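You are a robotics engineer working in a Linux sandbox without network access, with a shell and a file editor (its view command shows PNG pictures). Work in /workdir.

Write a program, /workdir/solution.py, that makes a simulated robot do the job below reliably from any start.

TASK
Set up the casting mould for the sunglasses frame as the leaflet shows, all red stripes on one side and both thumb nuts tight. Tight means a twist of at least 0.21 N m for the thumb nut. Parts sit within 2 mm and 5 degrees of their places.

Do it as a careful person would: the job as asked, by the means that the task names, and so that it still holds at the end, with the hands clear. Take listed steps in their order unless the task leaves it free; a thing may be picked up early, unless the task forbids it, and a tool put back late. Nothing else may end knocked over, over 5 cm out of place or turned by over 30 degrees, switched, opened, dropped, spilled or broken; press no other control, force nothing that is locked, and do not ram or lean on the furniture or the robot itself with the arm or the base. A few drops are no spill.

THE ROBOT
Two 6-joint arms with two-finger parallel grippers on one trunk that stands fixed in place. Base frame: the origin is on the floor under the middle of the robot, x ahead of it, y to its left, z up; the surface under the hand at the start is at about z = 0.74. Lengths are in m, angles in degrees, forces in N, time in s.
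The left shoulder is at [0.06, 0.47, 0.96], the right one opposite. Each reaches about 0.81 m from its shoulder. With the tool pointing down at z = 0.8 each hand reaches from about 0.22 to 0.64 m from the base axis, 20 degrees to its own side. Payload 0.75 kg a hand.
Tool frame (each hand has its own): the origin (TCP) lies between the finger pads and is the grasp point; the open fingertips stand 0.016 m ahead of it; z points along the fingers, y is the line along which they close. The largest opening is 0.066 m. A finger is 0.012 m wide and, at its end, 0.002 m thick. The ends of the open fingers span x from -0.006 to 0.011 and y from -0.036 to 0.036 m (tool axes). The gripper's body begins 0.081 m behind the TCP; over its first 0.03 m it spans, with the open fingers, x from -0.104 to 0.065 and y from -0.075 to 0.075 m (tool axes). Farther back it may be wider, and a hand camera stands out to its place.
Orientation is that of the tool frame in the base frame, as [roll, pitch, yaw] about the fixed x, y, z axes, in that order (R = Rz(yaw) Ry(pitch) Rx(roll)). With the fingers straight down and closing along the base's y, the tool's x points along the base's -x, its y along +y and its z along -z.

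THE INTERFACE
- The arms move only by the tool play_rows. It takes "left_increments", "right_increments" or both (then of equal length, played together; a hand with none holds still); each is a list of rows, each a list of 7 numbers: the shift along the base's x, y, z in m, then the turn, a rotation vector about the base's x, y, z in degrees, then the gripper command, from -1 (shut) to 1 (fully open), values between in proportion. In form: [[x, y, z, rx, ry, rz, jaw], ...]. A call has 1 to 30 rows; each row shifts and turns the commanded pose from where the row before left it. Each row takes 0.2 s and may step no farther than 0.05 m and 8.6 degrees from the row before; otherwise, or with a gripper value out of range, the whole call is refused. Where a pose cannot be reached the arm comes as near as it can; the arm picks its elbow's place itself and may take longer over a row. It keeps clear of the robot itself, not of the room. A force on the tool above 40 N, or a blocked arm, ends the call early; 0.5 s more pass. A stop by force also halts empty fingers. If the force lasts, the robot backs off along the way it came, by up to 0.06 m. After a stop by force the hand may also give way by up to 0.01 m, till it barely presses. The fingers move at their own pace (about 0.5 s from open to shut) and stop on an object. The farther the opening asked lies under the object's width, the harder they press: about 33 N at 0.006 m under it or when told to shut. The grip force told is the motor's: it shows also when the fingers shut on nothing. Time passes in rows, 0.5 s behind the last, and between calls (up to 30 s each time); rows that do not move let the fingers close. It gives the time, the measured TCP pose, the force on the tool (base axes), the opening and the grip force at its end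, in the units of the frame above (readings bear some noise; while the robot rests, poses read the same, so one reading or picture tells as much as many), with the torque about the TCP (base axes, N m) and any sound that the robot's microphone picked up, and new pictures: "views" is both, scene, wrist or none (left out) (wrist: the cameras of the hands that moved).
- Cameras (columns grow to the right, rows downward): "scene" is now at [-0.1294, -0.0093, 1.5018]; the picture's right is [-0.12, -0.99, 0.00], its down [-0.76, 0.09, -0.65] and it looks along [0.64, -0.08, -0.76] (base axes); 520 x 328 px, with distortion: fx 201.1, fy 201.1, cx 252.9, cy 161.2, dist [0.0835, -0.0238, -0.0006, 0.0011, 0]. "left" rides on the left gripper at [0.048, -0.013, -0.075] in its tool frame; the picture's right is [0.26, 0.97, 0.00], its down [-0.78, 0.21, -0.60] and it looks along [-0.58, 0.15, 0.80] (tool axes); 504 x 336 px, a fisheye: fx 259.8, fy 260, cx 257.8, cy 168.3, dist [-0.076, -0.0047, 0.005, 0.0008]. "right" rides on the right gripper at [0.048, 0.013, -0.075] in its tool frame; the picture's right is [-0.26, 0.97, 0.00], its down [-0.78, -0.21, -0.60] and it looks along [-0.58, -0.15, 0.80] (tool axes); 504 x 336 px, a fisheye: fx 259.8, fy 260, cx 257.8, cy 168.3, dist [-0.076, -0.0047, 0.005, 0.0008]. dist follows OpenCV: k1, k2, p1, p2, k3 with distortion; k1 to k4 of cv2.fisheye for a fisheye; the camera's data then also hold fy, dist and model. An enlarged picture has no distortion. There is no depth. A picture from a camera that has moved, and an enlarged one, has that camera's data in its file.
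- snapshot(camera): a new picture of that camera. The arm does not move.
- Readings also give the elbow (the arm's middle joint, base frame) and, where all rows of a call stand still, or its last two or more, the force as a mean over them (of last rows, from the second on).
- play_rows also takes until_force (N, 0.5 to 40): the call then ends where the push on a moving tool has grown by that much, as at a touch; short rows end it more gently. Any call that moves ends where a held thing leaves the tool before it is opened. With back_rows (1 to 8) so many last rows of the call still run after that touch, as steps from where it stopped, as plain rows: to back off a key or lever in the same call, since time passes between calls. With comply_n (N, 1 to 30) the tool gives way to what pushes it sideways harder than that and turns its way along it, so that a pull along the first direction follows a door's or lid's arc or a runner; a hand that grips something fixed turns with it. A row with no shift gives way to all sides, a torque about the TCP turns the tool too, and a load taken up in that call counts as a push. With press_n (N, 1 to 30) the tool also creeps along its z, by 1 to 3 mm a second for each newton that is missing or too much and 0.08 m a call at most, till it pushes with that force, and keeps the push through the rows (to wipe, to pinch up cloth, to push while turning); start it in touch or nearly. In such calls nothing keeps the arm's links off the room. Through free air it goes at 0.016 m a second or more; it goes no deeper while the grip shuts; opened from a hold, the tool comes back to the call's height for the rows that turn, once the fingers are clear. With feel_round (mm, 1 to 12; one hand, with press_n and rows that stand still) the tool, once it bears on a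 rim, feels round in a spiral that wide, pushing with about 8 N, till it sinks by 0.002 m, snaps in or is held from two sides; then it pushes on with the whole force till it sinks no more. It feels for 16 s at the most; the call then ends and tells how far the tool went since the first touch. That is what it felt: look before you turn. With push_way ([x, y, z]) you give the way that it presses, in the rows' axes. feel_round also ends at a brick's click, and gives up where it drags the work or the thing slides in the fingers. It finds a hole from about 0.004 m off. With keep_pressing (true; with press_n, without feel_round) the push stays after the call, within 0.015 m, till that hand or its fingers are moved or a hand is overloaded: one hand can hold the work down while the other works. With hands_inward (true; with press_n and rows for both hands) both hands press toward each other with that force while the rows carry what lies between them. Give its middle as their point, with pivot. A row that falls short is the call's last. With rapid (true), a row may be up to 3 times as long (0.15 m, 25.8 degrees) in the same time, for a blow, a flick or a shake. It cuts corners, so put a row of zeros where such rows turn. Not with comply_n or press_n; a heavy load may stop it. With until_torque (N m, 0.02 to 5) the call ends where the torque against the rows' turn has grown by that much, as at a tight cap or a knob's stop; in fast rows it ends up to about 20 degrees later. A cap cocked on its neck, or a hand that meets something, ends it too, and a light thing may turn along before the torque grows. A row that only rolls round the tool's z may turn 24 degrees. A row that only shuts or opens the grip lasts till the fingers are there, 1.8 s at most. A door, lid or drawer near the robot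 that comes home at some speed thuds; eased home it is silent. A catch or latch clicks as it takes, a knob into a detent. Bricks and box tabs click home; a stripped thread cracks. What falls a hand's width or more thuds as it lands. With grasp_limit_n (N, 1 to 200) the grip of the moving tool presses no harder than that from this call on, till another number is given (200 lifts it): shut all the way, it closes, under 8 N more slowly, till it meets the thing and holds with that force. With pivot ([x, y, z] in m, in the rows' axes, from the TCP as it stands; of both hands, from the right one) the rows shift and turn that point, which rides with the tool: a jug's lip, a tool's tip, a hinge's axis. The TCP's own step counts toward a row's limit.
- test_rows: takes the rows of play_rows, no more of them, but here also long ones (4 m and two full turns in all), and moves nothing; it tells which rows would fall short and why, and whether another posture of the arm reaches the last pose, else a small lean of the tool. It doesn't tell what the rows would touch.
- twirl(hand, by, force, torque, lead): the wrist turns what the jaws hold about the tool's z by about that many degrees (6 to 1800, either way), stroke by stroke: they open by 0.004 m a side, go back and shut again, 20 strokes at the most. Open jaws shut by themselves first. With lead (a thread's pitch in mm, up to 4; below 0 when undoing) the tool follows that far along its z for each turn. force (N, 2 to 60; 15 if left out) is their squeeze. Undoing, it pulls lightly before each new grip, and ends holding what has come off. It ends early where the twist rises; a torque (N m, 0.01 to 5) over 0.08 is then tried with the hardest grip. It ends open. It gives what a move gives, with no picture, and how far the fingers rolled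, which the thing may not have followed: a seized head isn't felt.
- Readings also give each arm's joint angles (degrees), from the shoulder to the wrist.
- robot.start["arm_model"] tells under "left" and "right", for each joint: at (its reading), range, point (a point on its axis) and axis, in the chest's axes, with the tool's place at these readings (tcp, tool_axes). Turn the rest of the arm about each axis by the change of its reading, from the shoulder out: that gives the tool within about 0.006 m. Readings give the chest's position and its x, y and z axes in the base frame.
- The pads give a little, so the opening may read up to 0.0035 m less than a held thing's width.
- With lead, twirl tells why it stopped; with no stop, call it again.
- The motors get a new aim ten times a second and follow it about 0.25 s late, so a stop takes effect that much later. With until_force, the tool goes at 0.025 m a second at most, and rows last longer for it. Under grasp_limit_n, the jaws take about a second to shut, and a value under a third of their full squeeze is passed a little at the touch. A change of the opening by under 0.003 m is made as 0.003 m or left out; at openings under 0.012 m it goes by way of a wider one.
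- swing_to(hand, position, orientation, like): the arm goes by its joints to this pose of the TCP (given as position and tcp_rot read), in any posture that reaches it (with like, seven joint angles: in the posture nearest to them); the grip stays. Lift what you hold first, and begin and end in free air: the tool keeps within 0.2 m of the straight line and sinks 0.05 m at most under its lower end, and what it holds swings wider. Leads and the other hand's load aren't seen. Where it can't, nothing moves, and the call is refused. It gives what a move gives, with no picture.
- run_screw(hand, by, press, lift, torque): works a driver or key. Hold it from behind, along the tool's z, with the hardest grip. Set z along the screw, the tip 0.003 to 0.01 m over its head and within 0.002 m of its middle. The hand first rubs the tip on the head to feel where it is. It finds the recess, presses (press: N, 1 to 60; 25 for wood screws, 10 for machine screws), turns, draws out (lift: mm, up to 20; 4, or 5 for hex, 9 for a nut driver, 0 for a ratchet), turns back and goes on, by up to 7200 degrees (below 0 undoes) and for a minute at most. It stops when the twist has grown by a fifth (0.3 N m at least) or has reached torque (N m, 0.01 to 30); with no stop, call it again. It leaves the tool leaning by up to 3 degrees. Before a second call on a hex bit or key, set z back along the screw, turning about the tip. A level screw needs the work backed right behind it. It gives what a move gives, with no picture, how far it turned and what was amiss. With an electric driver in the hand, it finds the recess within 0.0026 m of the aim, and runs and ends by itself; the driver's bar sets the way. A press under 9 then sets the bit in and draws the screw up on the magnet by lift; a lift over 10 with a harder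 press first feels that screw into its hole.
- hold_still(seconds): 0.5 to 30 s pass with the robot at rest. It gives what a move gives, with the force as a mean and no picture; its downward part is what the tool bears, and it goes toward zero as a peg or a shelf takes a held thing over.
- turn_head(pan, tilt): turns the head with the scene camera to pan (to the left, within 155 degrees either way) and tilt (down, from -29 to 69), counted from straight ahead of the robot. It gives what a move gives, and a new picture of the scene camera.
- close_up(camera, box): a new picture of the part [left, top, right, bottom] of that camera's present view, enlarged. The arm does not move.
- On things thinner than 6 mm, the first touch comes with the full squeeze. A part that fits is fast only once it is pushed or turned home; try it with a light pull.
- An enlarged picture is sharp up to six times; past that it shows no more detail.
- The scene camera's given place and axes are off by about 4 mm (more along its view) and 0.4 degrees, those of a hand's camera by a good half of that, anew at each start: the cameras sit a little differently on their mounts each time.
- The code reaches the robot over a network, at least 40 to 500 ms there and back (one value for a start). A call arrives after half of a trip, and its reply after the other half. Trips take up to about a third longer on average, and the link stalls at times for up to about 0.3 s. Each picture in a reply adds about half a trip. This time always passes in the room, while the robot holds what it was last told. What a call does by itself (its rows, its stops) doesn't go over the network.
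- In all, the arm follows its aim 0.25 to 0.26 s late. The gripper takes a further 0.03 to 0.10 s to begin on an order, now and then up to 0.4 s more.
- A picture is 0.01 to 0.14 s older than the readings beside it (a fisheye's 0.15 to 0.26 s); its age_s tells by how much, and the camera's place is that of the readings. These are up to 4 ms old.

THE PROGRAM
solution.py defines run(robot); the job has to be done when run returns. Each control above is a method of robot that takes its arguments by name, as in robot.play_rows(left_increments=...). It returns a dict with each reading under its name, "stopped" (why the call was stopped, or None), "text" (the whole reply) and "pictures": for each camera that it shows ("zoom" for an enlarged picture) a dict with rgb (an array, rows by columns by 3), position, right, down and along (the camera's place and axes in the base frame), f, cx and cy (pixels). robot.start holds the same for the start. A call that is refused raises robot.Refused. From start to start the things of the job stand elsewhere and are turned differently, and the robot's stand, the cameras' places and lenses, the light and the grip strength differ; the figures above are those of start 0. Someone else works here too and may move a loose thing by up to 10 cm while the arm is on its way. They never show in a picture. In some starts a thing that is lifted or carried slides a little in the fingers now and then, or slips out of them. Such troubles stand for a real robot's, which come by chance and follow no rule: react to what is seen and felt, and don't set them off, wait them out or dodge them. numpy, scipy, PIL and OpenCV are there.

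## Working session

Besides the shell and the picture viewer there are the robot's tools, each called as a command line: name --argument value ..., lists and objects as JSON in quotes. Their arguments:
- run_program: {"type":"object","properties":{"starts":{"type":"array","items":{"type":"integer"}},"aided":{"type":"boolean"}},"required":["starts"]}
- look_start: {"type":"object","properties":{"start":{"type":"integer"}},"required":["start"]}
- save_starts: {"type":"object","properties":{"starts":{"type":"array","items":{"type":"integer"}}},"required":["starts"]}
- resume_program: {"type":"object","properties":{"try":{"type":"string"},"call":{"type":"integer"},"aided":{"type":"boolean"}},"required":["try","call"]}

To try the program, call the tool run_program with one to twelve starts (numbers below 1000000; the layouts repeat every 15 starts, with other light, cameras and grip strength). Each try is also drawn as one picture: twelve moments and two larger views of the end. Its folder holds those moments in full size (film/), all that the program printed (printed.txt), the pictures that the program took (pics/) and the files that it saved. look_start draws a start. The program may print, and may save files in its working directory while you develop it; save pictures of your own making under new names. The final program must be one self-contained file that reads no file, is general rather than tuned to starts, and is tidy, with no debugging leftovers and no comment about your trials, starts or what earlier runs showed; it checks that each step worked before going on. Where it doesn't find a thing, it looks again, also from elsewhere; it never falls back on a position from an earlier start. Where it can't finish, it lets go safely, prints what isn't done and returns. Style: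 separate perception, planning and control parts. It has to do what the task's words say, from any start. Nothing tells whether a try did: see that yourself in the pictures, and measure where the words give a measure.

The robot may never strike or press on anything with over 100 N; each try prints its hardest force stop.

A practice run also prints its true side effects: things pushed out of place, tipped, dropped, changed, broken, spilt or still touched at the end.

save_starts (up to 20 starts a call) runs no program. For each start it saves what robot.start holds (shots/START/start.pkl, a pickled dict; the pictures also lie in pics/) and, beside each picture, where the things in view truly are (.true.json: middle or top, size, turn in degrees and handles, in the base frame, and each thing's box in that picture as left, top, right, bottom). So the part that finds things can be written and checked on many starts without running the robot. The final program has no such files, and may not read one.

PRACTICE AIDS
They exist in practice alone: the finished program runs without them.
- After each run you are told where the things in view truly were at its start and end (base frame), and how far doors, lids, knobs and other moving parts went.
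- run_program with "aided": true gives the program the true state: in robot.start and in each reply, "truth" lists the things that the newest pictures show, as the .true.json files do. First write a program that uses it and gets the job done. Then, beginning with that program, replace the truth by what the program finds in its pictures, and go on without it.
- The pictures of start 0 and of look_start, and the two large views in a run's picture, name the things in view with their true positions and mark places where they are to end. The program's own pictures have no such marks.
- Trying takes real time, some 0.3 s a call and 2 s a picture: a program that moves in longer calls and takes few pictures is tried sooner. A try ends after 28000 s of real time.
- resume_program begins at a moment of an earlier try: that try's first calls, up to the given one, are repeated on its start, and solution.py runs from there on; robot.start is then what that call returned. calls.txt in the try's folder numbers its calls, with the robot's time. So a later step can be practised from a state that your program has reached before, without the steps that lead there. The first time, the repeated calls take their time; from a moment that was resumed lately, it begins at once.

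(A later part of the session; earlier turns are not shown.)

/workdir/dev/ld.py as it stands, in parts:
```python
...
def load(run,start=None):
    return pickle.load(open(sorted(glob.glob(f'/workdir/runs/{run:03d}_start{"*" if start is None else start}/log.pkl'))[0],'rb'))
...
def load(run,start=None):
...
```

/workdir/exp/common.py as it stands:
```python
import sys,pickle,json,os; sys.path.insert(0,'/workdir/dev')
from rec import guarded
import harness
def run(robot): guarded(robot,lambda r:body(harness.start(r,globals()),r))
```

```bash
cd /workdir/dev; python3 -c "
from ld import *
L=load(19,3)
for k in (107,109,111,113,115,117,119,121,123):
    r=L[k]['r'];R=np.array(L[k]['kw']['left_increments']);print(k,r['left_joint angles'],np.round(np.array(r['left_position'])*1e3,1),len(R),(R[:,:6].sum(0)*[1e3,1e3,1e3,1,1,1]).round(1),r['left_ft_torque'])
print((np.array(L[121]['kw']['left_increments'])*[1e3,1e3,1e3,1,1,1,1]).round(1));print((np.array(L[123]['kw']['left_increments'])*[1e3,1e3,1e3,1,1,1,1]).round(1))"
```

```text
107 [42.0, 64.6, 0.0, 47.1, -31.4, 34.7, -134.4] [614.1  51.1 773.5] 4 [0. 0. 0. 0. 0. 0.] [0.2, 0.2, 0.21]
109 [41.0, 61.0, 0.0, 54.5, -27.6, 28.0, -142.4] [605.3  52.8 773.2] 4 [-6.7 -2.1 25.9 -0.9 -1.6 -6.5] [0.31, 0.03, 0.15]
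111 [40.4, 57.7, 0.0, 61.6, -22.3, 22.0, -151.7] [592.7  54.6 772.7] 5 [-11.1   1.5  -1.2   0.4  -0.2  -6.4] [0.34, 0.11, 0.12]
113 [39.5, 55.6, 0.0, 65.7, -11.7, 18.7, -166.9] [582.6  56.3 772.3] 4 [-10.8   1.7  -1.1   0.4  -0.2  -6.4] [0.12, 0.22, 0.02]
115 [39.3, 54.0, 0.0, 69.2, -6.3, 16.3, -175.5] [573.2  57.2 772.5] 5 [-10.5   1.8  -1.2   0.5  -0.2  -6.3] [-0.09, 0.22, 0.07]
117 [39.9, 52.6, 0.0, 72.5, -8.5, 13.7, -175.1] [564.   57.1 772.3] 6 [-11.    2.   -1.8   0.6   0.1  -6.4] [0.09, 0.26, 0.03]
119 [40.5, 51.1, 0.0, 76.0, -11.2, 11.5, -174.7] [553.4  58.  772.1] 9 [-10.6   1.5  -1.3   0.6  -0.   -6.4] [0.02, 0.21, 0.09]
121 [40.6, 50.6, 0.0, 78.0, -13.0, 8.4, -175.4] [550.8  58.1 772.1] 12 [-12.6   2.8 -21.7   1.4   1.4  -6.4] [0.07, -0.06, 0.12]
123 [45.9, 51.0, 0.0, 76.9, -68.1, 18.2, -111.8] [549.2  48.7 784.1] 15 [-10.4   1.   -0.7   0.7   0.   -6.4] [0.04, -0.03, -0.05]
[[  1.5  -0.8  -0.1   0.2  -1.5   5.2  -1. ]
 [  1.5  -0.8  -0.1   0.2  -1.5   5.2  -1. ]
 [ -1.6   0.7  -0.5   0.3   0.3  -1.9  -1. ]
 [ -1.3   0.3  -0.   -0.    0.3  -1.6  -1. ]
 [ -1.3   0.3  -0.1  -0.    0.3  -1.7  -1. ]
 [ -1.3   0.3  -0.1  -0.    0.3  -1.7  -1. ]
 [  1.8  -2.2   4.8  -0.4  -0.3  -1.7  -1. ]
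 [ -1.3   0.3  -0.1   0.    0.3  -1.7  -1. ]
 [ -6.6   4.2 -25.5   1.3   2.1  -1.7  -1. ]
 [ -1.4   0.2   0.   -0.1   0.3  -1.7  -1. ]
 [ -1.4   0.2   0.   -0.1   0.3  -1.7  -1. ]
 [ -1.4   0.2   0.   -0.1   0.3  -1.7  -1. ]]
[[  6.2  -1.9  10.3  -0.4  -3.2   7.5  -1. ]
 [  6.2  -1.9  10.3  -0.4  -3.2   7.5  -1. ]
 [ -1.5   0.4  -0.1   0.2   0.2  -1.8  -1. ]
 [ -1.5   0.4  -0.1   0.1   0.4  -1.6  -1. ]
 [ -1.6   0.3  -0.1   0.1   0.4  -1.6  -1. ]
 [ -1.6   0.3  -0.1   0.1   0.4  -1.6  -1. ]
 [  1.5  -2.2   4.7  -0.4  -0.2  -1.6  -1. ]
 [ -1.6   0.3  -0.1   0.1   0.4  -1.6  -1. ]
 [ -1.6   0.3  -0.1   0.1   0.4  -1.6  -1. ]
 [ -6.8   4.2 -25.2   1.4   2.2  -1.6  -1. ]
 [ -1.6   0.2  -0.   -0.    0.4  -1.6  -1. ]
 [ -1.6   0.2  -0.   -0.    0.4  -1.6  -1. ]
 [ -1.6   0.2  -0.   -0.    0.4  -1.6  -1. ]
 [ -1.6   0.2  -0.   -0.    0.4  -1.6  -1. ]
 [ -1.6   0.2   0.   -0.    0.4  -1.6  -1. ]]
```

```bash
cd /workdir && sed -n '/^def lay_flat/,$p' src/e_survey.py
```

```text
def lay_flat(pictures, thing, others, white):
    """Refines a large thing's place, and tells its front from its back by its edges and its stripe."""
    options = []
    for turn in (0, np.pi)[:1 + (thing.solid.stripe is not None)]:
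        pose = thing.pose @ frame(rot_z(turn))
        match = fit(pictures, [(thing.solid, pose)], pose, np.r_[5 * MM, 5 * MM, 0.3 * MM, 0.05 * DEG, 0.05 * DEG, 1.5 * DEG], others)
        pose, merit = match.motion @ pose, match.support
        if thing.solid.stripe is not None:
            stripe = apply(pose, thing.solid.stripe + np.outer(np.linspace(-20, 20, 9), [MM, 0, 0]))
            merit += np.clip(pictures[0].sample(pictures[0].tints, pictures[0].pixels(stripe))[:, 0].mean() - white[0], 0.2, 0.6)
        options.append((merit, flat_frame(*pose[:2, 3], thing.pose[2, 3], yaw_of(pose))))
    thing.pose = max(options, key=lambda option: option[0])[1]


class Volume:
    """How much each cell of the space over a patch of the table looks like a colour, in the enlarged pictures of it."""

    CELL, LAYERS = 1.25 * MM, 64

    def __init__(self, pictures, whites, low, high, colour, known):
        self.corner, self.shape = np.r_[low, TABLE], np.r_[((high - low) / self.CELL).astype(int), self.LAYERS]
        alike = [thing.body for thing in known if colour in thing.colours or thing.solid.radius < 0.05]
        total = np.zeros((self.LAYERS, *self.shape[:2], 2), np.uint8)
        for picture in pictures:
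            free = picture.free_of(picture.blockers + alike) * (1 - 0.6 * picture.tints[..., 3])
            image = np.uint8(10 * np.dstack([free * likeness(picture.tints - whites[picture.camera], colour), free]) + 0.5)
            lens = np.r_[np.c_[np.diag(picture.focal), picture.centre], [UP]] @ inverse(picture.pose)[:3]
            for k, layer in enumerate(total):
                plane = np.c_[[0, self.CELL, 0, 0], [self.CELL, 0, 0, 0], [*(self.corner + UP * k * self.CELL), 1]]
                cv2.add(layer, cv2.warpPerspective(image, lens @ plane, layer.shape[1::-1], flags=cv2.WARP_INVERSE_MAP), layer)
        self.belief = np.dstack([layer[..., 0] / (layer[..., 1] + np.float32(8)) for layer in total])
        self.floor = np.full(self.shape[:2], TABLE)
        for thing in [thing for thing in known if thing.solid.radius > 0.11]:
            corners = apply(thing.pose, thing.solid.pieces[0])
            outline = cv2.convexHull(np.round((corners - self.corner)[:, 1::-1] / self.CELL).astype(np.int32))
            under = cv2.fillConvexPoly(np.zeros(self.shape[:2], np.uint8), outline, 1) > 0
            self.floor[under] = np.maximum(self.floor[under], corners[:, 2].max())

    def cells(self, points):
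        return tuple(np.moveaxis(((points - self.corner) / self.CELL + 0.5).astype(int).clip(0, self.shape - 1), -1, 0))

    def merit(self, kind, poses):
        """How well the part, at each pose, is filled with its colour and bounded by something else."""
        inner, outer = (self.belief[self.cells(apply(poses, points))].mean(1) for points in kind.probes)
        return inner - 0.6 * outer

    def peaks(self, kind, count):
        """The places where a part of this kind may be."""
        sizes = np.ptp(kind.probes[0], axis=0)
        width = max(int(sizes[:2].min() * 0.7 / self.CELL), 3)
        layers = np.ascontiguousarray(self.belief[..., 2::2])
        peak = cv2.blur(layers, (width, width)) - 0.6 * cv2.blur(layers, (3 * width, 3 * width))
        heights = TABLE + self.CELL * np.arange(2, self.LAYERS, 2) - self.floor[..., None]
        peak *= (heights > 1 * MM) & (heights < kind.height + 10 * MM)
        cells = np.argwhere((peak == peak.max(2, keepdims=True)) & (peak > 0.06))
        places = self.corner + (cells * [1, 1, 2] + [0, 0, 2]) * self.CELL
        return distinct(places, peak[tuple(cells.T)], [max(kind.solid.radius, 10 * MM)] * 2 + [1], count)

    def settled(self, kind, poses, lifts):
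        points = apply(poses, kind.solid.cloud[::len(kind.solid.cloud) // 70])
        floors = self.floor[self.cells(points)[:2]]
        return shifted(poses, UP * (lifts * (floors.min(1) > TABLE) - (points[..., 2] - floors).min(1))[:, None])

    def guesses(self, kind, place, chance):
        """Poses near a place that suit the colours, their merits, and whether they stand (0), lie (1) or lean (2)."""
        seeds = [(rot_z(yaw) @ rest[:3, :3], lift, min(k, 1)) for k, rest in enumerate(kind.rests)
                 for lift in (0, -7 * MM, 7 * MM)[:1 + 2 * (k == 0)]
                 for yaw in np.arange(0, 360, 360 if kind.round and abs(rest[2, 2]) > 0.99 else 30) * DEG]
        seeds += [(axes, 0, 2) for axes in Rotation.random(60, chance).as_matrix()]
        axes, lifts, sorts = map(np.array, zip(*seeds))
        centres, tries = np.tile(place, (len(seeds), 1)), 24
        for step in (1, 0.7, 0.5, 0.35, 0.25, 0.15, 0.1):
            jolts = chance.normal(size=(len(seeds), tries, 6)) * step * (np.arange(tries) > 0)[:, None]
            jolts[..., 3:5] *= (sorts == 2)[:, None, None]
            poses = from_twist((jolts * np.repeat([0.3 * kind.solid.radius, 0.2], 3)).reshape(-1, 6))
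            poses[:, :3, :3] = poses[:, :3, :3] @ np.repeat(axes, tries, 0)
            poses[:, :3, 3] += np.repeat(centres, tries, 0) - poses[:, :3, :3] @ kind.probes[0].mean(0)
            poses = self.settled(kind, poses, np.repeat(lifts, tries))
            merits = self.merit(kind, poses).reshape(-1, tries)
            best = poses[merits.argmax(1) + tries * np.arange(len(seeds))]
            axes, centres = best[:, :3, :3], apply(best, kind.probes[0].mean(0)[None])[:, 0]
        return best, merits.max(1), sorts


def apart(kind, pose, others):
    """How far a part at one pose is from being at each of the others, by its farthest point."""
    ends = kind.solid.middle + kind.solid.radius * np.r_[np.eye(3), -np.eye(3)][2::3 if kind.round else 1]
    alike = kind.alike[::ROUND] if kind.round else kind.alike
    return np.linalg.norm(apply(others, ends)[:, None] - apply(pose @ alike, ends), axis=-1).max(-1).min(-1)


def levelled(kind, pose):
    """The pose, set right if it is nearly one in which the part rests."""
    ups = np.einsum("aij,rj->ari", (pose @ kind.alike)[:, :3, :3], kind.rests[:, 2, :3]).reshape(-1, 3)
    up, middle = ups[ups[:, 2].argmax()], frame(None, apply(pose, kind.solid.middle))
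    return middle @ frame(rotation(np.cross(up, UP))) @ inverse(middle) @ pose if up[2] > np.cos(4 * DEG) else pose


def pick_out(kind, count, volume, pictures, known, chance):
    """Up to so many parts of one kind, those that the pictures show best."""

    def judged(pose, spread):
        middle = apply(pose, kind.solid.middle)
        views = [picture for picture in pictures if picture.inside(picture.pixels(middle)) and not picture.blocked(middle[None])[0]]
        near = [thing.body for thing in known if thing.solid.distance(apply(inverse(thing.pose), middle[None]), 0.04) < 0.04]
        match = align(views, [(kind.solid, pose)], frame(None, middle), np.array(spread) * np.repeat([MM, DEG], 3), (14, 8, 4, 2), near)
        pose = match.motion @ pose
        askew = np.arccos((pose @ kind.alike)[:, 2, 2].max().clip(-1, 1))
        return (match.support * match.count / (match.count + 20) * (len(views) > 1) + 0.5 * volume.merit(kind, pose[None])[0]
                - 0.02 * min(askew / (20 * DEG), 1) - 0.03 * (askew > 100 * DEG)), pose

    guesses = [volume.guesses(kind, place, chance) for place in volume.peaks(kind, count + (7 if kind.colour == "pale" else 4))]
    least = 0.45 * min(sorted((merits.max() for _, merits, _ in guesses), reverse=True)[:count], default=0)
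    options, found = [], []
    for poses, merits, sorts in guesses:
        merits[merits < max(least, merits.max() - 0.2)] = -np.inf
        for sort in [0] * 6 + [1] * 4 + [2] * (20 if kind.cap < kind.height else 5):
            best = np.where(sorts == sort, merits, -np.inf)
            if np.isfinite(best.max()):
                options.append(judged(poses[best.argmax()], [2, 2, 1, 2, 2, 10] if sort < 2 else [2, 2, 2, 8, 8, 8]))
                merits[apart(kind, poses[best.argmax()], poses) < 3 * MM] = -np.inf
    middle = frame(None, kind.solid.middle)
    while options and len(found) < count:
        pose = max(options, key=lambda option: option[0])[1]
        turns = [middle @ frame(np.diag(signs)) @ inverse(middle) for signs in ((1, 1, 1), (1, -1, -1), (-1, 1, -1), (-1, -1, 1))]
        score, pose = max((judged(pose @ turn, [2, 2, 2, 5, 5, 5]) for turn in turns), key=lambda option: option[0])
        thing = Thing(kind.solid, levelled(kind, pose), kind)
        thing.score = score
        found.append(thing)
        options = [option for option in options
                   if np.linalg.norm(apply(option[1], kind.solid.middle) - thing.middle) > min(1.2 * kind.solid.radius, 0.02)]
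    return [thing for thing in found if thing.score > 0.66]


def table_tint(pictures, table):
    """The table's tint as one camera sees it."""
    places = table.places[ndimage.binary_erosion(table.bare, iterations=6)][::7]
    points, tints = np.c_[places, np.full(len(places), TABLE)], []
    for picture in pictures:
        shown = points[picture.inside(picture.pixels(points))]
        tints.append(picture.sample(picture.tints, picture.pixels(shown[~picture.blocked(shown)])))
    return np.median(np.concatenate(tints), axis=0) * np.float32([1, 1, 1, 0])
```

```bash
cd /workdir && wc -l src/*.py && cat build.py
```

```text
   219 src/a_base.py
   129 src/b_solid.py
   186 src/c_parts.py
   308 src/d_vision.py
   204 src/e_survey.py
   278 src/f_plan.py
   173 src/g_control.py
   193 src/h_place.py
   207 src/i_job.py
   177 src/j_job.py
  2074 total
import glob,sys
src=''.join(open(f).read() for f in sorted(glob.glob('/workdir/src/[a-z]_*.py')))
open('/workdir/dev/lib.py','w').write(src)
if len(sys.argv)>1:
    open('/workdir/solution.py','w').write(src+('' if sys.argv[1]=='final' else '\n\n'+open('/workdir/exp/common.py').read()+open(sys.argv[1]).read()))
```

```bash
cd /workdir && cat src/i_job.py src/j_job.py
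```

```text
# How a part that does not go on is led round while it is pushed: each round's radius in mm and its force in N.
FEELING = ((0.7, 3), (1.3, 3), (0.7, 8), (2, 3), (2.8, 3), (0.7, 14))
PUSHING = ((0.6, 4), (0.6, 9), (0.6, 16))


class Load:
    """A part in a hand: the grip that took it and its pose in the tool's frame."""

    def __init__(self, hand, thing, grip, held):
        self.hand, self.thing, self.grip, self.held = hand, thing, grip, held

    @property
    def pose(self):
        return self.hand.pose @ self.held

    @property
    def is_held(self):
        return abs(self.hand.width + 1 * MM - self.grip.width) < 3.5 * MM

    def tool_at(self, pose, height=0.0):
        return raised(pose, height) @ inverse(self.held)


class Handling(Workplace):
    """Taking parts, setting them down and putting them into the mould."""

    def __init__(self, robot):
        super().__init__(robot)
        self.last_seen, self.mould_is_lost = {}, False

    def seat(self, step):
        return self.bolster.pose @ frame(None, np.array(step[1:]) * MM)

    def plan(self, thing, seat, without=(), keep_free=()):
        kind, obstacles = thing.kind, self.obstacles(thing, *without)
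        models, grips = [self.models[side] for side in SIDES], grips_of(kind)
        if self.load:
            grip = self.load.grip
            grips = [Grip(inverse(self.load.held), grip.point, grip.line, grip.width), *grips]
            start = InHand(SIDES.index(self.load.hand.side), grips)
        else:
            start = Station(models, kind, grips, thing.pose, obstacles)
        return plan_move(models, thing, grips, start, seat, obstacles,
                         lambda: open_spots(self.table, [*self.things(thing), *keep_free], kind.solid.radius))

    def look_at(self, hand, thing, pose):
        """A wide and an enlarged picture, the better one for this part first."""
        pictures = [self.cameras.wide(hand.side), self.cameras.close(hand.side, apply(pose, thing.solid.corners), 14)]
        return pictures if thing.kind.large else pictures[::-1]

    def lose(self, thing, why):
        self.loose.remove(thing)
        self.last_seen[thing.kind] = thing.middle
        raise Trouble("the %s %s" % (thing.kind.name, why))

    def reach(self, hand, goal, point):
        """Lowers the open fingers round something; tells whether they got there."""
        hand.glide(hand.poised(goal, point, 30 * MM * way_in(goal)))
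        for height, tolerance in ((19, 1.2), (8, 1.2), (2.5, 1.5), (0, 1.5)):
            hand.settle(shifted(goal, height * MM * way_in(goal)), point, tolerance * MM, free=height > 5)
        self.report("pinch", None, hand.error(goal, point))
        return np.linalg.norm(hand.error(goal, point)[:3]) < 4 * MM

    def take(self, thing, move):
        hand, grip = self.hands[move.side], move.grip
        self.park(self.other(hand))
        thing.pose, hand.jaw = move.start, max(grip.opening(8 * MM), 36 * MM)
        above = raised(thing.pose @ grip.pose @ frame(None, (0, 0, -0.022)), 0.018)
        self.travel(hand, raised(above, self.passage(hand).rise(above)), rest=4)
        stands = abs(thing.pose[2, 2]) > 0.999
        match = fit(self.look_at(hand, thing, thing.pose), [thing.body], frame(None, thing.middle),
                    FLAT * ([1, 1, 1, 1, 1, 1.5] if stands else [1, 1, 1.5, 6, 6, 2]), self.obstacles(thing))
        if match.support < 0.45:
            self.lose(thing, "is not where it was")
        thing.pose, hand.jaw = match.motion @ thing.pose, grip.opening(3 * MM)
        if not self.reach(hand, thing.pose @ grip.pose, grip.point):
            self.lose(thing, "could not be reached")
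        hand.set_jaw(0, rest=4, grasp_limit_n=200)
        self.load = Load(hand, thing, grip, grip.squared(inverse(hand.pose) @ thing.pose))
        if not self.load.is_held:
            raise Trouble("the fingers missed the %s" % thing.kind.name)
        self.lift()
        self.check_hold(self.look_at(hand, thing, self.load.pose))

    def lift(self):
        """Raises the load until it is clear of the table, and of the studs if it is on them."""
        load = self.load
        place = apply(inverse(self.bolster.pose), load.pose[:3, 3])
        on_mould = (np.abs(place[:2]) < [0.11, 0.03]).all()
        height = max((STUD_TOP + 12) * MM - place[2], 0) if on_mould else 35 * MM
        load.hand.glide(raised(load.hand.pose, height), 3 * MM, rest=3, free=not on_mould)

    def check_hold(self, pictures):
        """Sees how the part sits in the fingers; it may have slid there."""
        load = self.load
        tool = load.hand.model.true_pose(pictures[0].joints)
        near, far = (fit(pictures, [(load.thing.solid, tool @ load.held)], tool @ frame(None, load.grip.point),
                         np.array(spread) * np.repeat([MM, DEG], 3), self.obstacles(load.thing))
                     for spread in ((1, 0.4, 0.8, 1.5, 3, 1.5), (3.5, 0.5, 3.5, 2, 8, 2)))
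        match = far if far.support > near.support + 0.03 else near
        if match.support < 0.45:
            raise Trouble("the %s is not to be seen in the fingers" % load.thing.kind.name)
        load.held = inverse(tool) @ match.motion @ tool @ load.held

    def let_go(self, pose):
        hand, self.load.thing.pose = self.load.hand, pose
        hand.ease()
        self.load = None
        self.withdraw(hand)

    def withdraw(self, hand):
        hand.set_jaw(max(hand.width + 7 * MM, 12.5 * MM), rest=3)
        hand.glide(shifted(hand.pose, 35 * MM * way_in(hand.pose)), 3 * MM, rest=3)

    def put_down(self, pose):
        load = self.load
        self.travel(load.hand, load.hand.poised(load.tool_at(pose), load.grip.point, 30 * MM * UP), rest=3)
        self.check_hold(self.look_at(load.hand, load.thing, load.pose))
        for height in (18, 9, 4, 1, -2):
            load.hand.nudge(load.tool_at(pose, height * MM), load.grip.point, free=height > 2)
        self.let_go(shifted(pose, (load.pose[:3, 3] - pose[:3, 3]) * [1, 1, 0]))

    def sight_mould(self, pictures, point, *doubtful):
        """Notes where the mould stands. Gives the motion from there to where these pictures show its uppermost plate."""
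        parts, anchor = [thing for thing in self.mould if thing not in doubtful], frame(None, point)
        if self.load:
            self.load.thing.pose = self.load.pose
        others, pictures = self.obstacles(*parts), sorted(pictures, key=lambda picture: picture.focal[0])
        whole = fit(pictures, [thing.body for thing in parts], anchor, FLAT * [1, 1, 2, 1, 1, 0.6], others)
        if whole.support < 0.5:
            self.mould_is_lost = True
            raise Trouble("the mould is not where it was")
        plate = next((thing for thing in parts[::-1] if thing.kind in (CAVITY, COVER)), self.bolster)
        others += [(thing.solid, whole.motion @ thing.pose) for thing in parts if thing is not plate]
        match = align(pictures, [(plate.solid, whole.motion @ plate.pose)], anchor, FLAT / [3, 3, 1, 2, 2, 5], (4, 2), others)
        back = inverse(self.move_mould(whole.motion, point))
        return whole.motion @ back, match.motion @ whole.motion @ back

    def insert(self, step, turn):
        """Puts the load into its place, turned as planned."""
        load = self.load
        hand, thing, kind = load.hand, load.thing, load.thing.kind
        foot = kind.solid.middle * [1, 1, 0] + UP * kind.height * (turn[2, 2] < 0)
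        mouth = shifted(load.tool_at(self.seat(step) @ turn, kind.entry), -0.065 * self.bolster.pose[:3, 1] * kind.large)
        self.travel(hand, hand.poised(mouth, apply(load.held, foot), 26 * MM * UP))
        hand.nudge(raised(mouth, 15 * MM), apply(load.held, foot), rest=4)
        pictures = self.look_at(hand, thing, load.pose)
        self.check_hold(pictures)
        seen = self.sight_mould(pictures, apply(raised(self.seat(step) @ turn, kind.entry), foot))[kind not in (BAR, WASHER, NUT)]
        goal, tip = load.tool_at(seen @ self.seat(step) @ turn), apply(load.held, foot)
        poised = hand.poised(raised(goal, kind.entry / 2), tip, (kind.entry / 2 + 14 * MM) * UP)
        if np.abs(hand.error(poised, tip) / np.repeat([6 * MM, 1 * DEG], 3)).max() > 1:
            hand.glide(poised)
        level = self.sink(hand, goal, tip, kind)
        if level > (kind.slip + 2 * MM if kind.large else kind.entry - 2.5 * MM):
            raise Trouble("the %s does not go into its place" % kind.name)
        self.let_go(raised(self.seat(step) @ turn, THREAD * (kind is NUT)))
        self.loose.remove(thing)
        self.mould.append(thing)
        thing.step, thing.done = step, kind is not NUT
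        self.check_seat(hand, thing)

    def sink(self, hand, goal, tip, kind):
        """Lowers a part towards its seat, feeling about where it does not go on. Gives the height that is left."""
        hand.nudge(raised(goal, kind.entry + 8 * MM), tip)
        hand.settle(raised(goal, kind.entry + 3.5 * MM), tip, 0.4 * MM)
        self.report("near", None, hand.error(raised(goal, kind.entry), tip))
        level, end = kind.entry, THREAD * (kind is NUT)
        while level > end + 1.5 * MM:
            needed = max(level - 2.2 * MM, end + 1.5 * MM)
            hand.nudge(raised(goal, max(level - (4 if level > kind.entry - 3 * MM else 7) * MM, end - 1 * MM)), tip, free=False)
            self.report("sink", None, hand.error(goal, tip))
            for radius, force in FEELING if hand.error(goal, tip)[2] > end + 3.5 * MM else PUSHING:
                if hand.error(goal, tip)[2] > needed:
                    hand.bear([shifted(goal, offset) for offset in ring(0, radius * MM, 10) + [0]], tip, force)
                    self.report("bear", None, radius, force, hand.error(goal, tip))
            level = hand.error(goal, tip)[2]
            if level > needed:
                break
            goal = shifted(goal, hand.error(goal, tip)[:3] * [0.3, 0.3, 0])
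        hand.bear([goal], tip, 4)
        self.report("home", None, hand.error(goal, tip))
        return hand.error(goal, tip)[2] - end

    def measure(self, hand, thing):
        """A part's pose as the hand's camera sees it beside the rest of the mould, and how well it shows there."""
        pictures = self.look_at(hand, thing, thing.pose)
        seen = self.sight_mould(pictures, thing.middle, thing)[1]
        others = [(solid, seen @ pose) for solid, pose in self.obstacles(thing)]
        foot = frame(None, apply(seen, np.r_[thing.middle[:2], thing.middle[2] - thing.kind.height / 2]))
        match = fit(pictures, [(thing.solid, seen @ thing.pose)], foot, np.array([0.5, 0.5, 2, 3, 3, 1.5]) * np.repeat([MM, DEG], 3), others)
        return inverse(seen) @ match.motion @ seen @ thing.pose, match.support

    def check_seat(self, hand, thing):
        """A part that is not in its place counts as loose again."""
        pose, support = self.measure(hand, thing)
        off = apply(pose, thing.solid.corners) - apply(thing.pose, thing.solid.corners)
        self.report("seat", thing, "side %.1f high %.1f..%.1f sup %.2f" % (np.linalg.norm(off[:, :2], axis=1).max() / MM, off[:, 2].min() / MM, off[:, 2].max() / MM, support))
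        if support < 0.45 or off[:, 2].max() > 3 * MM or np.linalg.norm(off[:, :2], axis=1).max() > 2.5 * MM:
            self.mould.remove(thing)
            self.loose.append(thing)
            thing.pose, thing.step, thing.done = pose, None, False
            if support < 0.45:
                self.lose(thing, "is not to be seen in its place")
            raise Trouble("the %s does not sit right" % thing.kind.name)


class Job(Handling):
    """The steps of the leaflet, and what to do when one of them fails."""

    NEAR, TRIES = 0.40, 7

    def in_the_way(self, swept):
        bodies = [(each.solid, raised(each.pose, 1)) for each in swept]
        return [thing for thing in self.loose if clearance([(thing.solid, raised(thing.pose, 1))], bodies, 4 * MM) < 4 * MM]

    def put_aside(self, thing, keep_free=()):
        for action in (self.take, None)[bool(self.load):]:
            move = self.plan(thing, None, keep_free=keep_free)
            if move is None:
                raise Trouble("the %s cannot be put aside" % thing.kind.name)
            self.report("aside", thing, move)
            action(thing, move) if action else self.put_down(move.end)

    def pull_near(self):
        """Draws the bolster towards the robot, so that the hands can work on it nearly upright."""
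        x, y = self.bolster.pose[:2, 3]
        edge = self.table.places[self.table.top & (np.abs(self.table.places[..., 1] - y) < 0.13), 0].min()
        way = np.array([max(self.NEAR, edge + 0.07) - x, 0, 0])
        if way[0] > -0.025:
            return
        lane = [Thing(self.bolster.solid, shifted(self.bolster.pose, way * share)) for share in np.linspace(0, 1, 6)]
        for thing in [self.load.thing] if self.load else self.in_the_way(lane):
            self.put_aside(thing, lane)
        holds = [self.reach_stud(arm, way) for arm in range(2)]
        for hand, _ in holds:
            hand.set_jaw(0, rest=4, grasp_limit_n=200)
        for share in np.linspace(0, 1, int(-way[0] / 0.012) + 2)[1:]:
            for hand, move in holds:
                turn = rot_z(share * wrapped(yaw_of(move.end) - yaw_of(move.start)))
                hand.glide(frame(turn @ move.start[:3, :3], move.start[:3, 3] + share * way) @ move.grip.pose, 3 * MM, free=False)
        right, left = (apply(hand.pose, move.grip.point) for hand, move in holds)
        self.bolster.pose = flat_frame(*(right + left)[:2] / 2, TABLE, np.arctan2(*(right - left)[1::-1]))
        for hand, _ in holds:
            hand.ease()
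        for hand, _ in holds:
            self.withdraw(hand)
        self.sight_mould([self.cameras.wide("right")], self.bolster.middle)
        self.report("pulled", None, self.bolster.pose[:2, 3] / MM, yaw_of(self.bolster.pose) / DEG)

    def reach_stud(self, arm, way):
        """Sets the open fingers of one hand round the stud on its side."""
        hand, grips, place = self.hands[SIDES[arm]], grips_of(STUD_FOOT), (STUD_FOOT, STUD * (1 - 2 * arm), 0, 14)
        ends = [Station([self.models[side] for side in SIDES], STUD_FOOT, grips, pose, self.obstacles(*without))
                for pose, without in ((self.seat(place), ()), (shifted(self.seat(place), way), self.mould))]
        ends[0].costs[1 - arm] = np.inf
        move = first_move(ends, grips)
        if move is None:
            raise Trouble("the %s hand does not reach the bolster" % hand.side)
        self.report("stud", None, move)
        hand.jaw, goal = 36 * MM, move.start @ move.grip.pose
        self.travel(hand, shifted(goal, 65 * MM * way_in(goal)), rest=4)
        self.sight_mould([self.cameras.wide(hand.side)], move.start[:3, 3])
        shift = self.seat(place)[:3, 3] - move.start[:3, 3]
        move.start, hand.jaw = shifted(move.start, shift), move.grip.opening(5 * MM)
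        if not self.reach(hand, shifted(goal, shift), move.grip.point):
            raise Trouble("the %s hand does not get round the stud" % hand.side)
        return hand, move

    def fetch(self, step):
        """Takes the best part for a step, or clears away what hinders that."""
        kind, seat = step[0], self.seat(step)
        if not any(thing.kind is kind for thing in self.loose):
            self.search_plate(kind) if kind.large else self.search(kind, *[self.last_seen[kind]] if kind in self.last_seen else [])
        parts = [thing for thing in self.loose if thing.kind is kind]
        if not parts:
            raise Trouble("no %s is to be seen" % kind.name)
        swept = [Thing(kind.solid, raised(seat, height)) for height in np.linspace(0, kind.entry + 10 * MM, 4)]
        hindering = [thing for thing in self.in_the_way(swept) if thing.kind is not kind]
        if hindering:
            return self.put_aside(hindering[0], swept)
        parts = self.in_the_way(swept) or parts
        options = [(move, thing) for thing in parts if (move := self.plan(thing, seat))]
        if options:
            move, thing = min(options, key=lambda option: option[0].cost)
            self.report("plan", thing, move)
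            return self.take(thing, move)
        for thing, neighbour in itertools.product(parts, self.loose):
            near = np.linalg.norm(thing.middle - neighbour.middle) < 0.08 + neighbour.solid.radius
            if near and neighbour is not thing and self.plan(thing, seat, [neighbour]) and self.plan(neighbour, None):
                return self.put_aside(neighbour)
        raise Trouble("no hand can bring the %s to its place" % kind.name)

    def deliver(self, step):
        """Brings the load to its place, or to where it can be taken anew."""
        thing = self.load.thing
        move = self.plan(thing, self.seat(step)) if thing.kind is step[0] else None
        self.report("replan", thing, move)
        if move is None:
            self.put_aside(thing)
        elif move.final:
            self.insert(step, inverse(self.seat(step)) @ move.end)
        else:
            self.put_down(move.end)

    def tighten(self, nut):
        """Turns a nut down its stud stroke by stroke, until the twist rises."""
        side, holds = turning_stroke([self.models[side] for side in SIDES], nut.pose, self.obstacles(nut))
        hand = self.hands[side]
        self.report("stroke", nut, side, len(holds), np.arccos(-holds[0][2, 2]) / DEG)
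        self.park(self.other(hand))
        hand.jaw = 38 * MM
        self.travel(hand, raised(nut.pose @ holds[0], 35 * MM), rest=4)
        seen = self.sight_mould(self.look_at(hand, nut, nut.pose), nut.middle, nut)[0]
        if not self.reach(hand, seen @ nut.pose @ holds[0], PINCH):
            raise Trouble("the fingers do not get round the thumb nut")
        for _ in range(int(12 * 48 / len(holds))):
            hand.set_jaw(0, rest=6, grasp_limit_n=15)
            before = hand.torque
            path = hand.model.joints_for(seen @ nut.pose @ holds)
            stopped = hand.follow(path[1:] - path[0] + hand.q, 1, False, until_torque=0.25)
            self.report("turned", nut, stopped, before, hand.torque, hand.force, hand.width, hand.q / DEG)
            if stopped:
                break
            hand.ease()
            hand.set_jaw(36 * MM, rest=3)
            hand.follow(path[-2::-1] - path[-1] + hand.q, 4)
            pose, support = self.measure(hand, nut)
            self.report("nut", nut, (pose[:3, 3] - self.seat(nut.step)[:3, 3]) / MM, support)
            nut.pose = raised(nut.pose, np.clip(pose[2, 3] - nut.pose[2, 3], -2 * MM, 0))
            hand.settle(seen @ nut.pose @ holds[0], PINCH, 0.6 * MM)
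        nut.done = True
        hand.ease()
        self.withdraw(hand)

    def advance(self, step):
        """One action towards a step of the leaflet."""
        placed = [thing for thing in self.mould if thing.step == step]
        if self.load:
            self.deliver(step)
        elif placed:
            self.tighten(placed[0])
        else:
            self.fetch(step)

    def recover(self):
        """Gets the hands free after a mishap, and notes what has been dropped or moved."""
        for hand in self.hands.values():
            hand.ease()
            load = self.load if self.load and self.load.hand is hand else None
            if load and not load.is_held:
                self.loose.remove(load.thing)
                self.last_seen[load.thing.kind], self.load, load = load.pose[:3, 3], None, None
            if load:
                self.lift()
            elif self.passage(hand).room(hand.q) < 10 * MM:
                self.withdraw(hand)
        if self.mould_is_lost:
            self.search_mould()
            self.mould_is_lost = False

    def persist(self, action, *arguments):
        """Tries an action; tells what went wrong, if anything did."""
        try:
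            action(*arguments)
        except (Trouble, self.robot.Refused) as trouble:
            self.report("TROUBLE", None, trouble)
            self.recover()
            return trouble
        return None

    def steps_left(self):
        return [step for step in LEAFLET if not any(thing.step == step and thing.done for thing in self.mould)]

    def assemble(self):
        tries = dict.fromkeys(LEAFLET, 0)
        while steps := self.steps_left():
            self.report("step" if not self.load else "carry", None, LEAFLET.index(steps[0]), steps[0][0].name)
            trouble = self.persist(self.advance, steps[0])
            tries[steps[0]] += 1 if trouble else 0.25
            if tries[steps[0]] > self.TRIES:
                raise trouble or Trouble("the %s does not get to its place" % steps[0][0].name)
```

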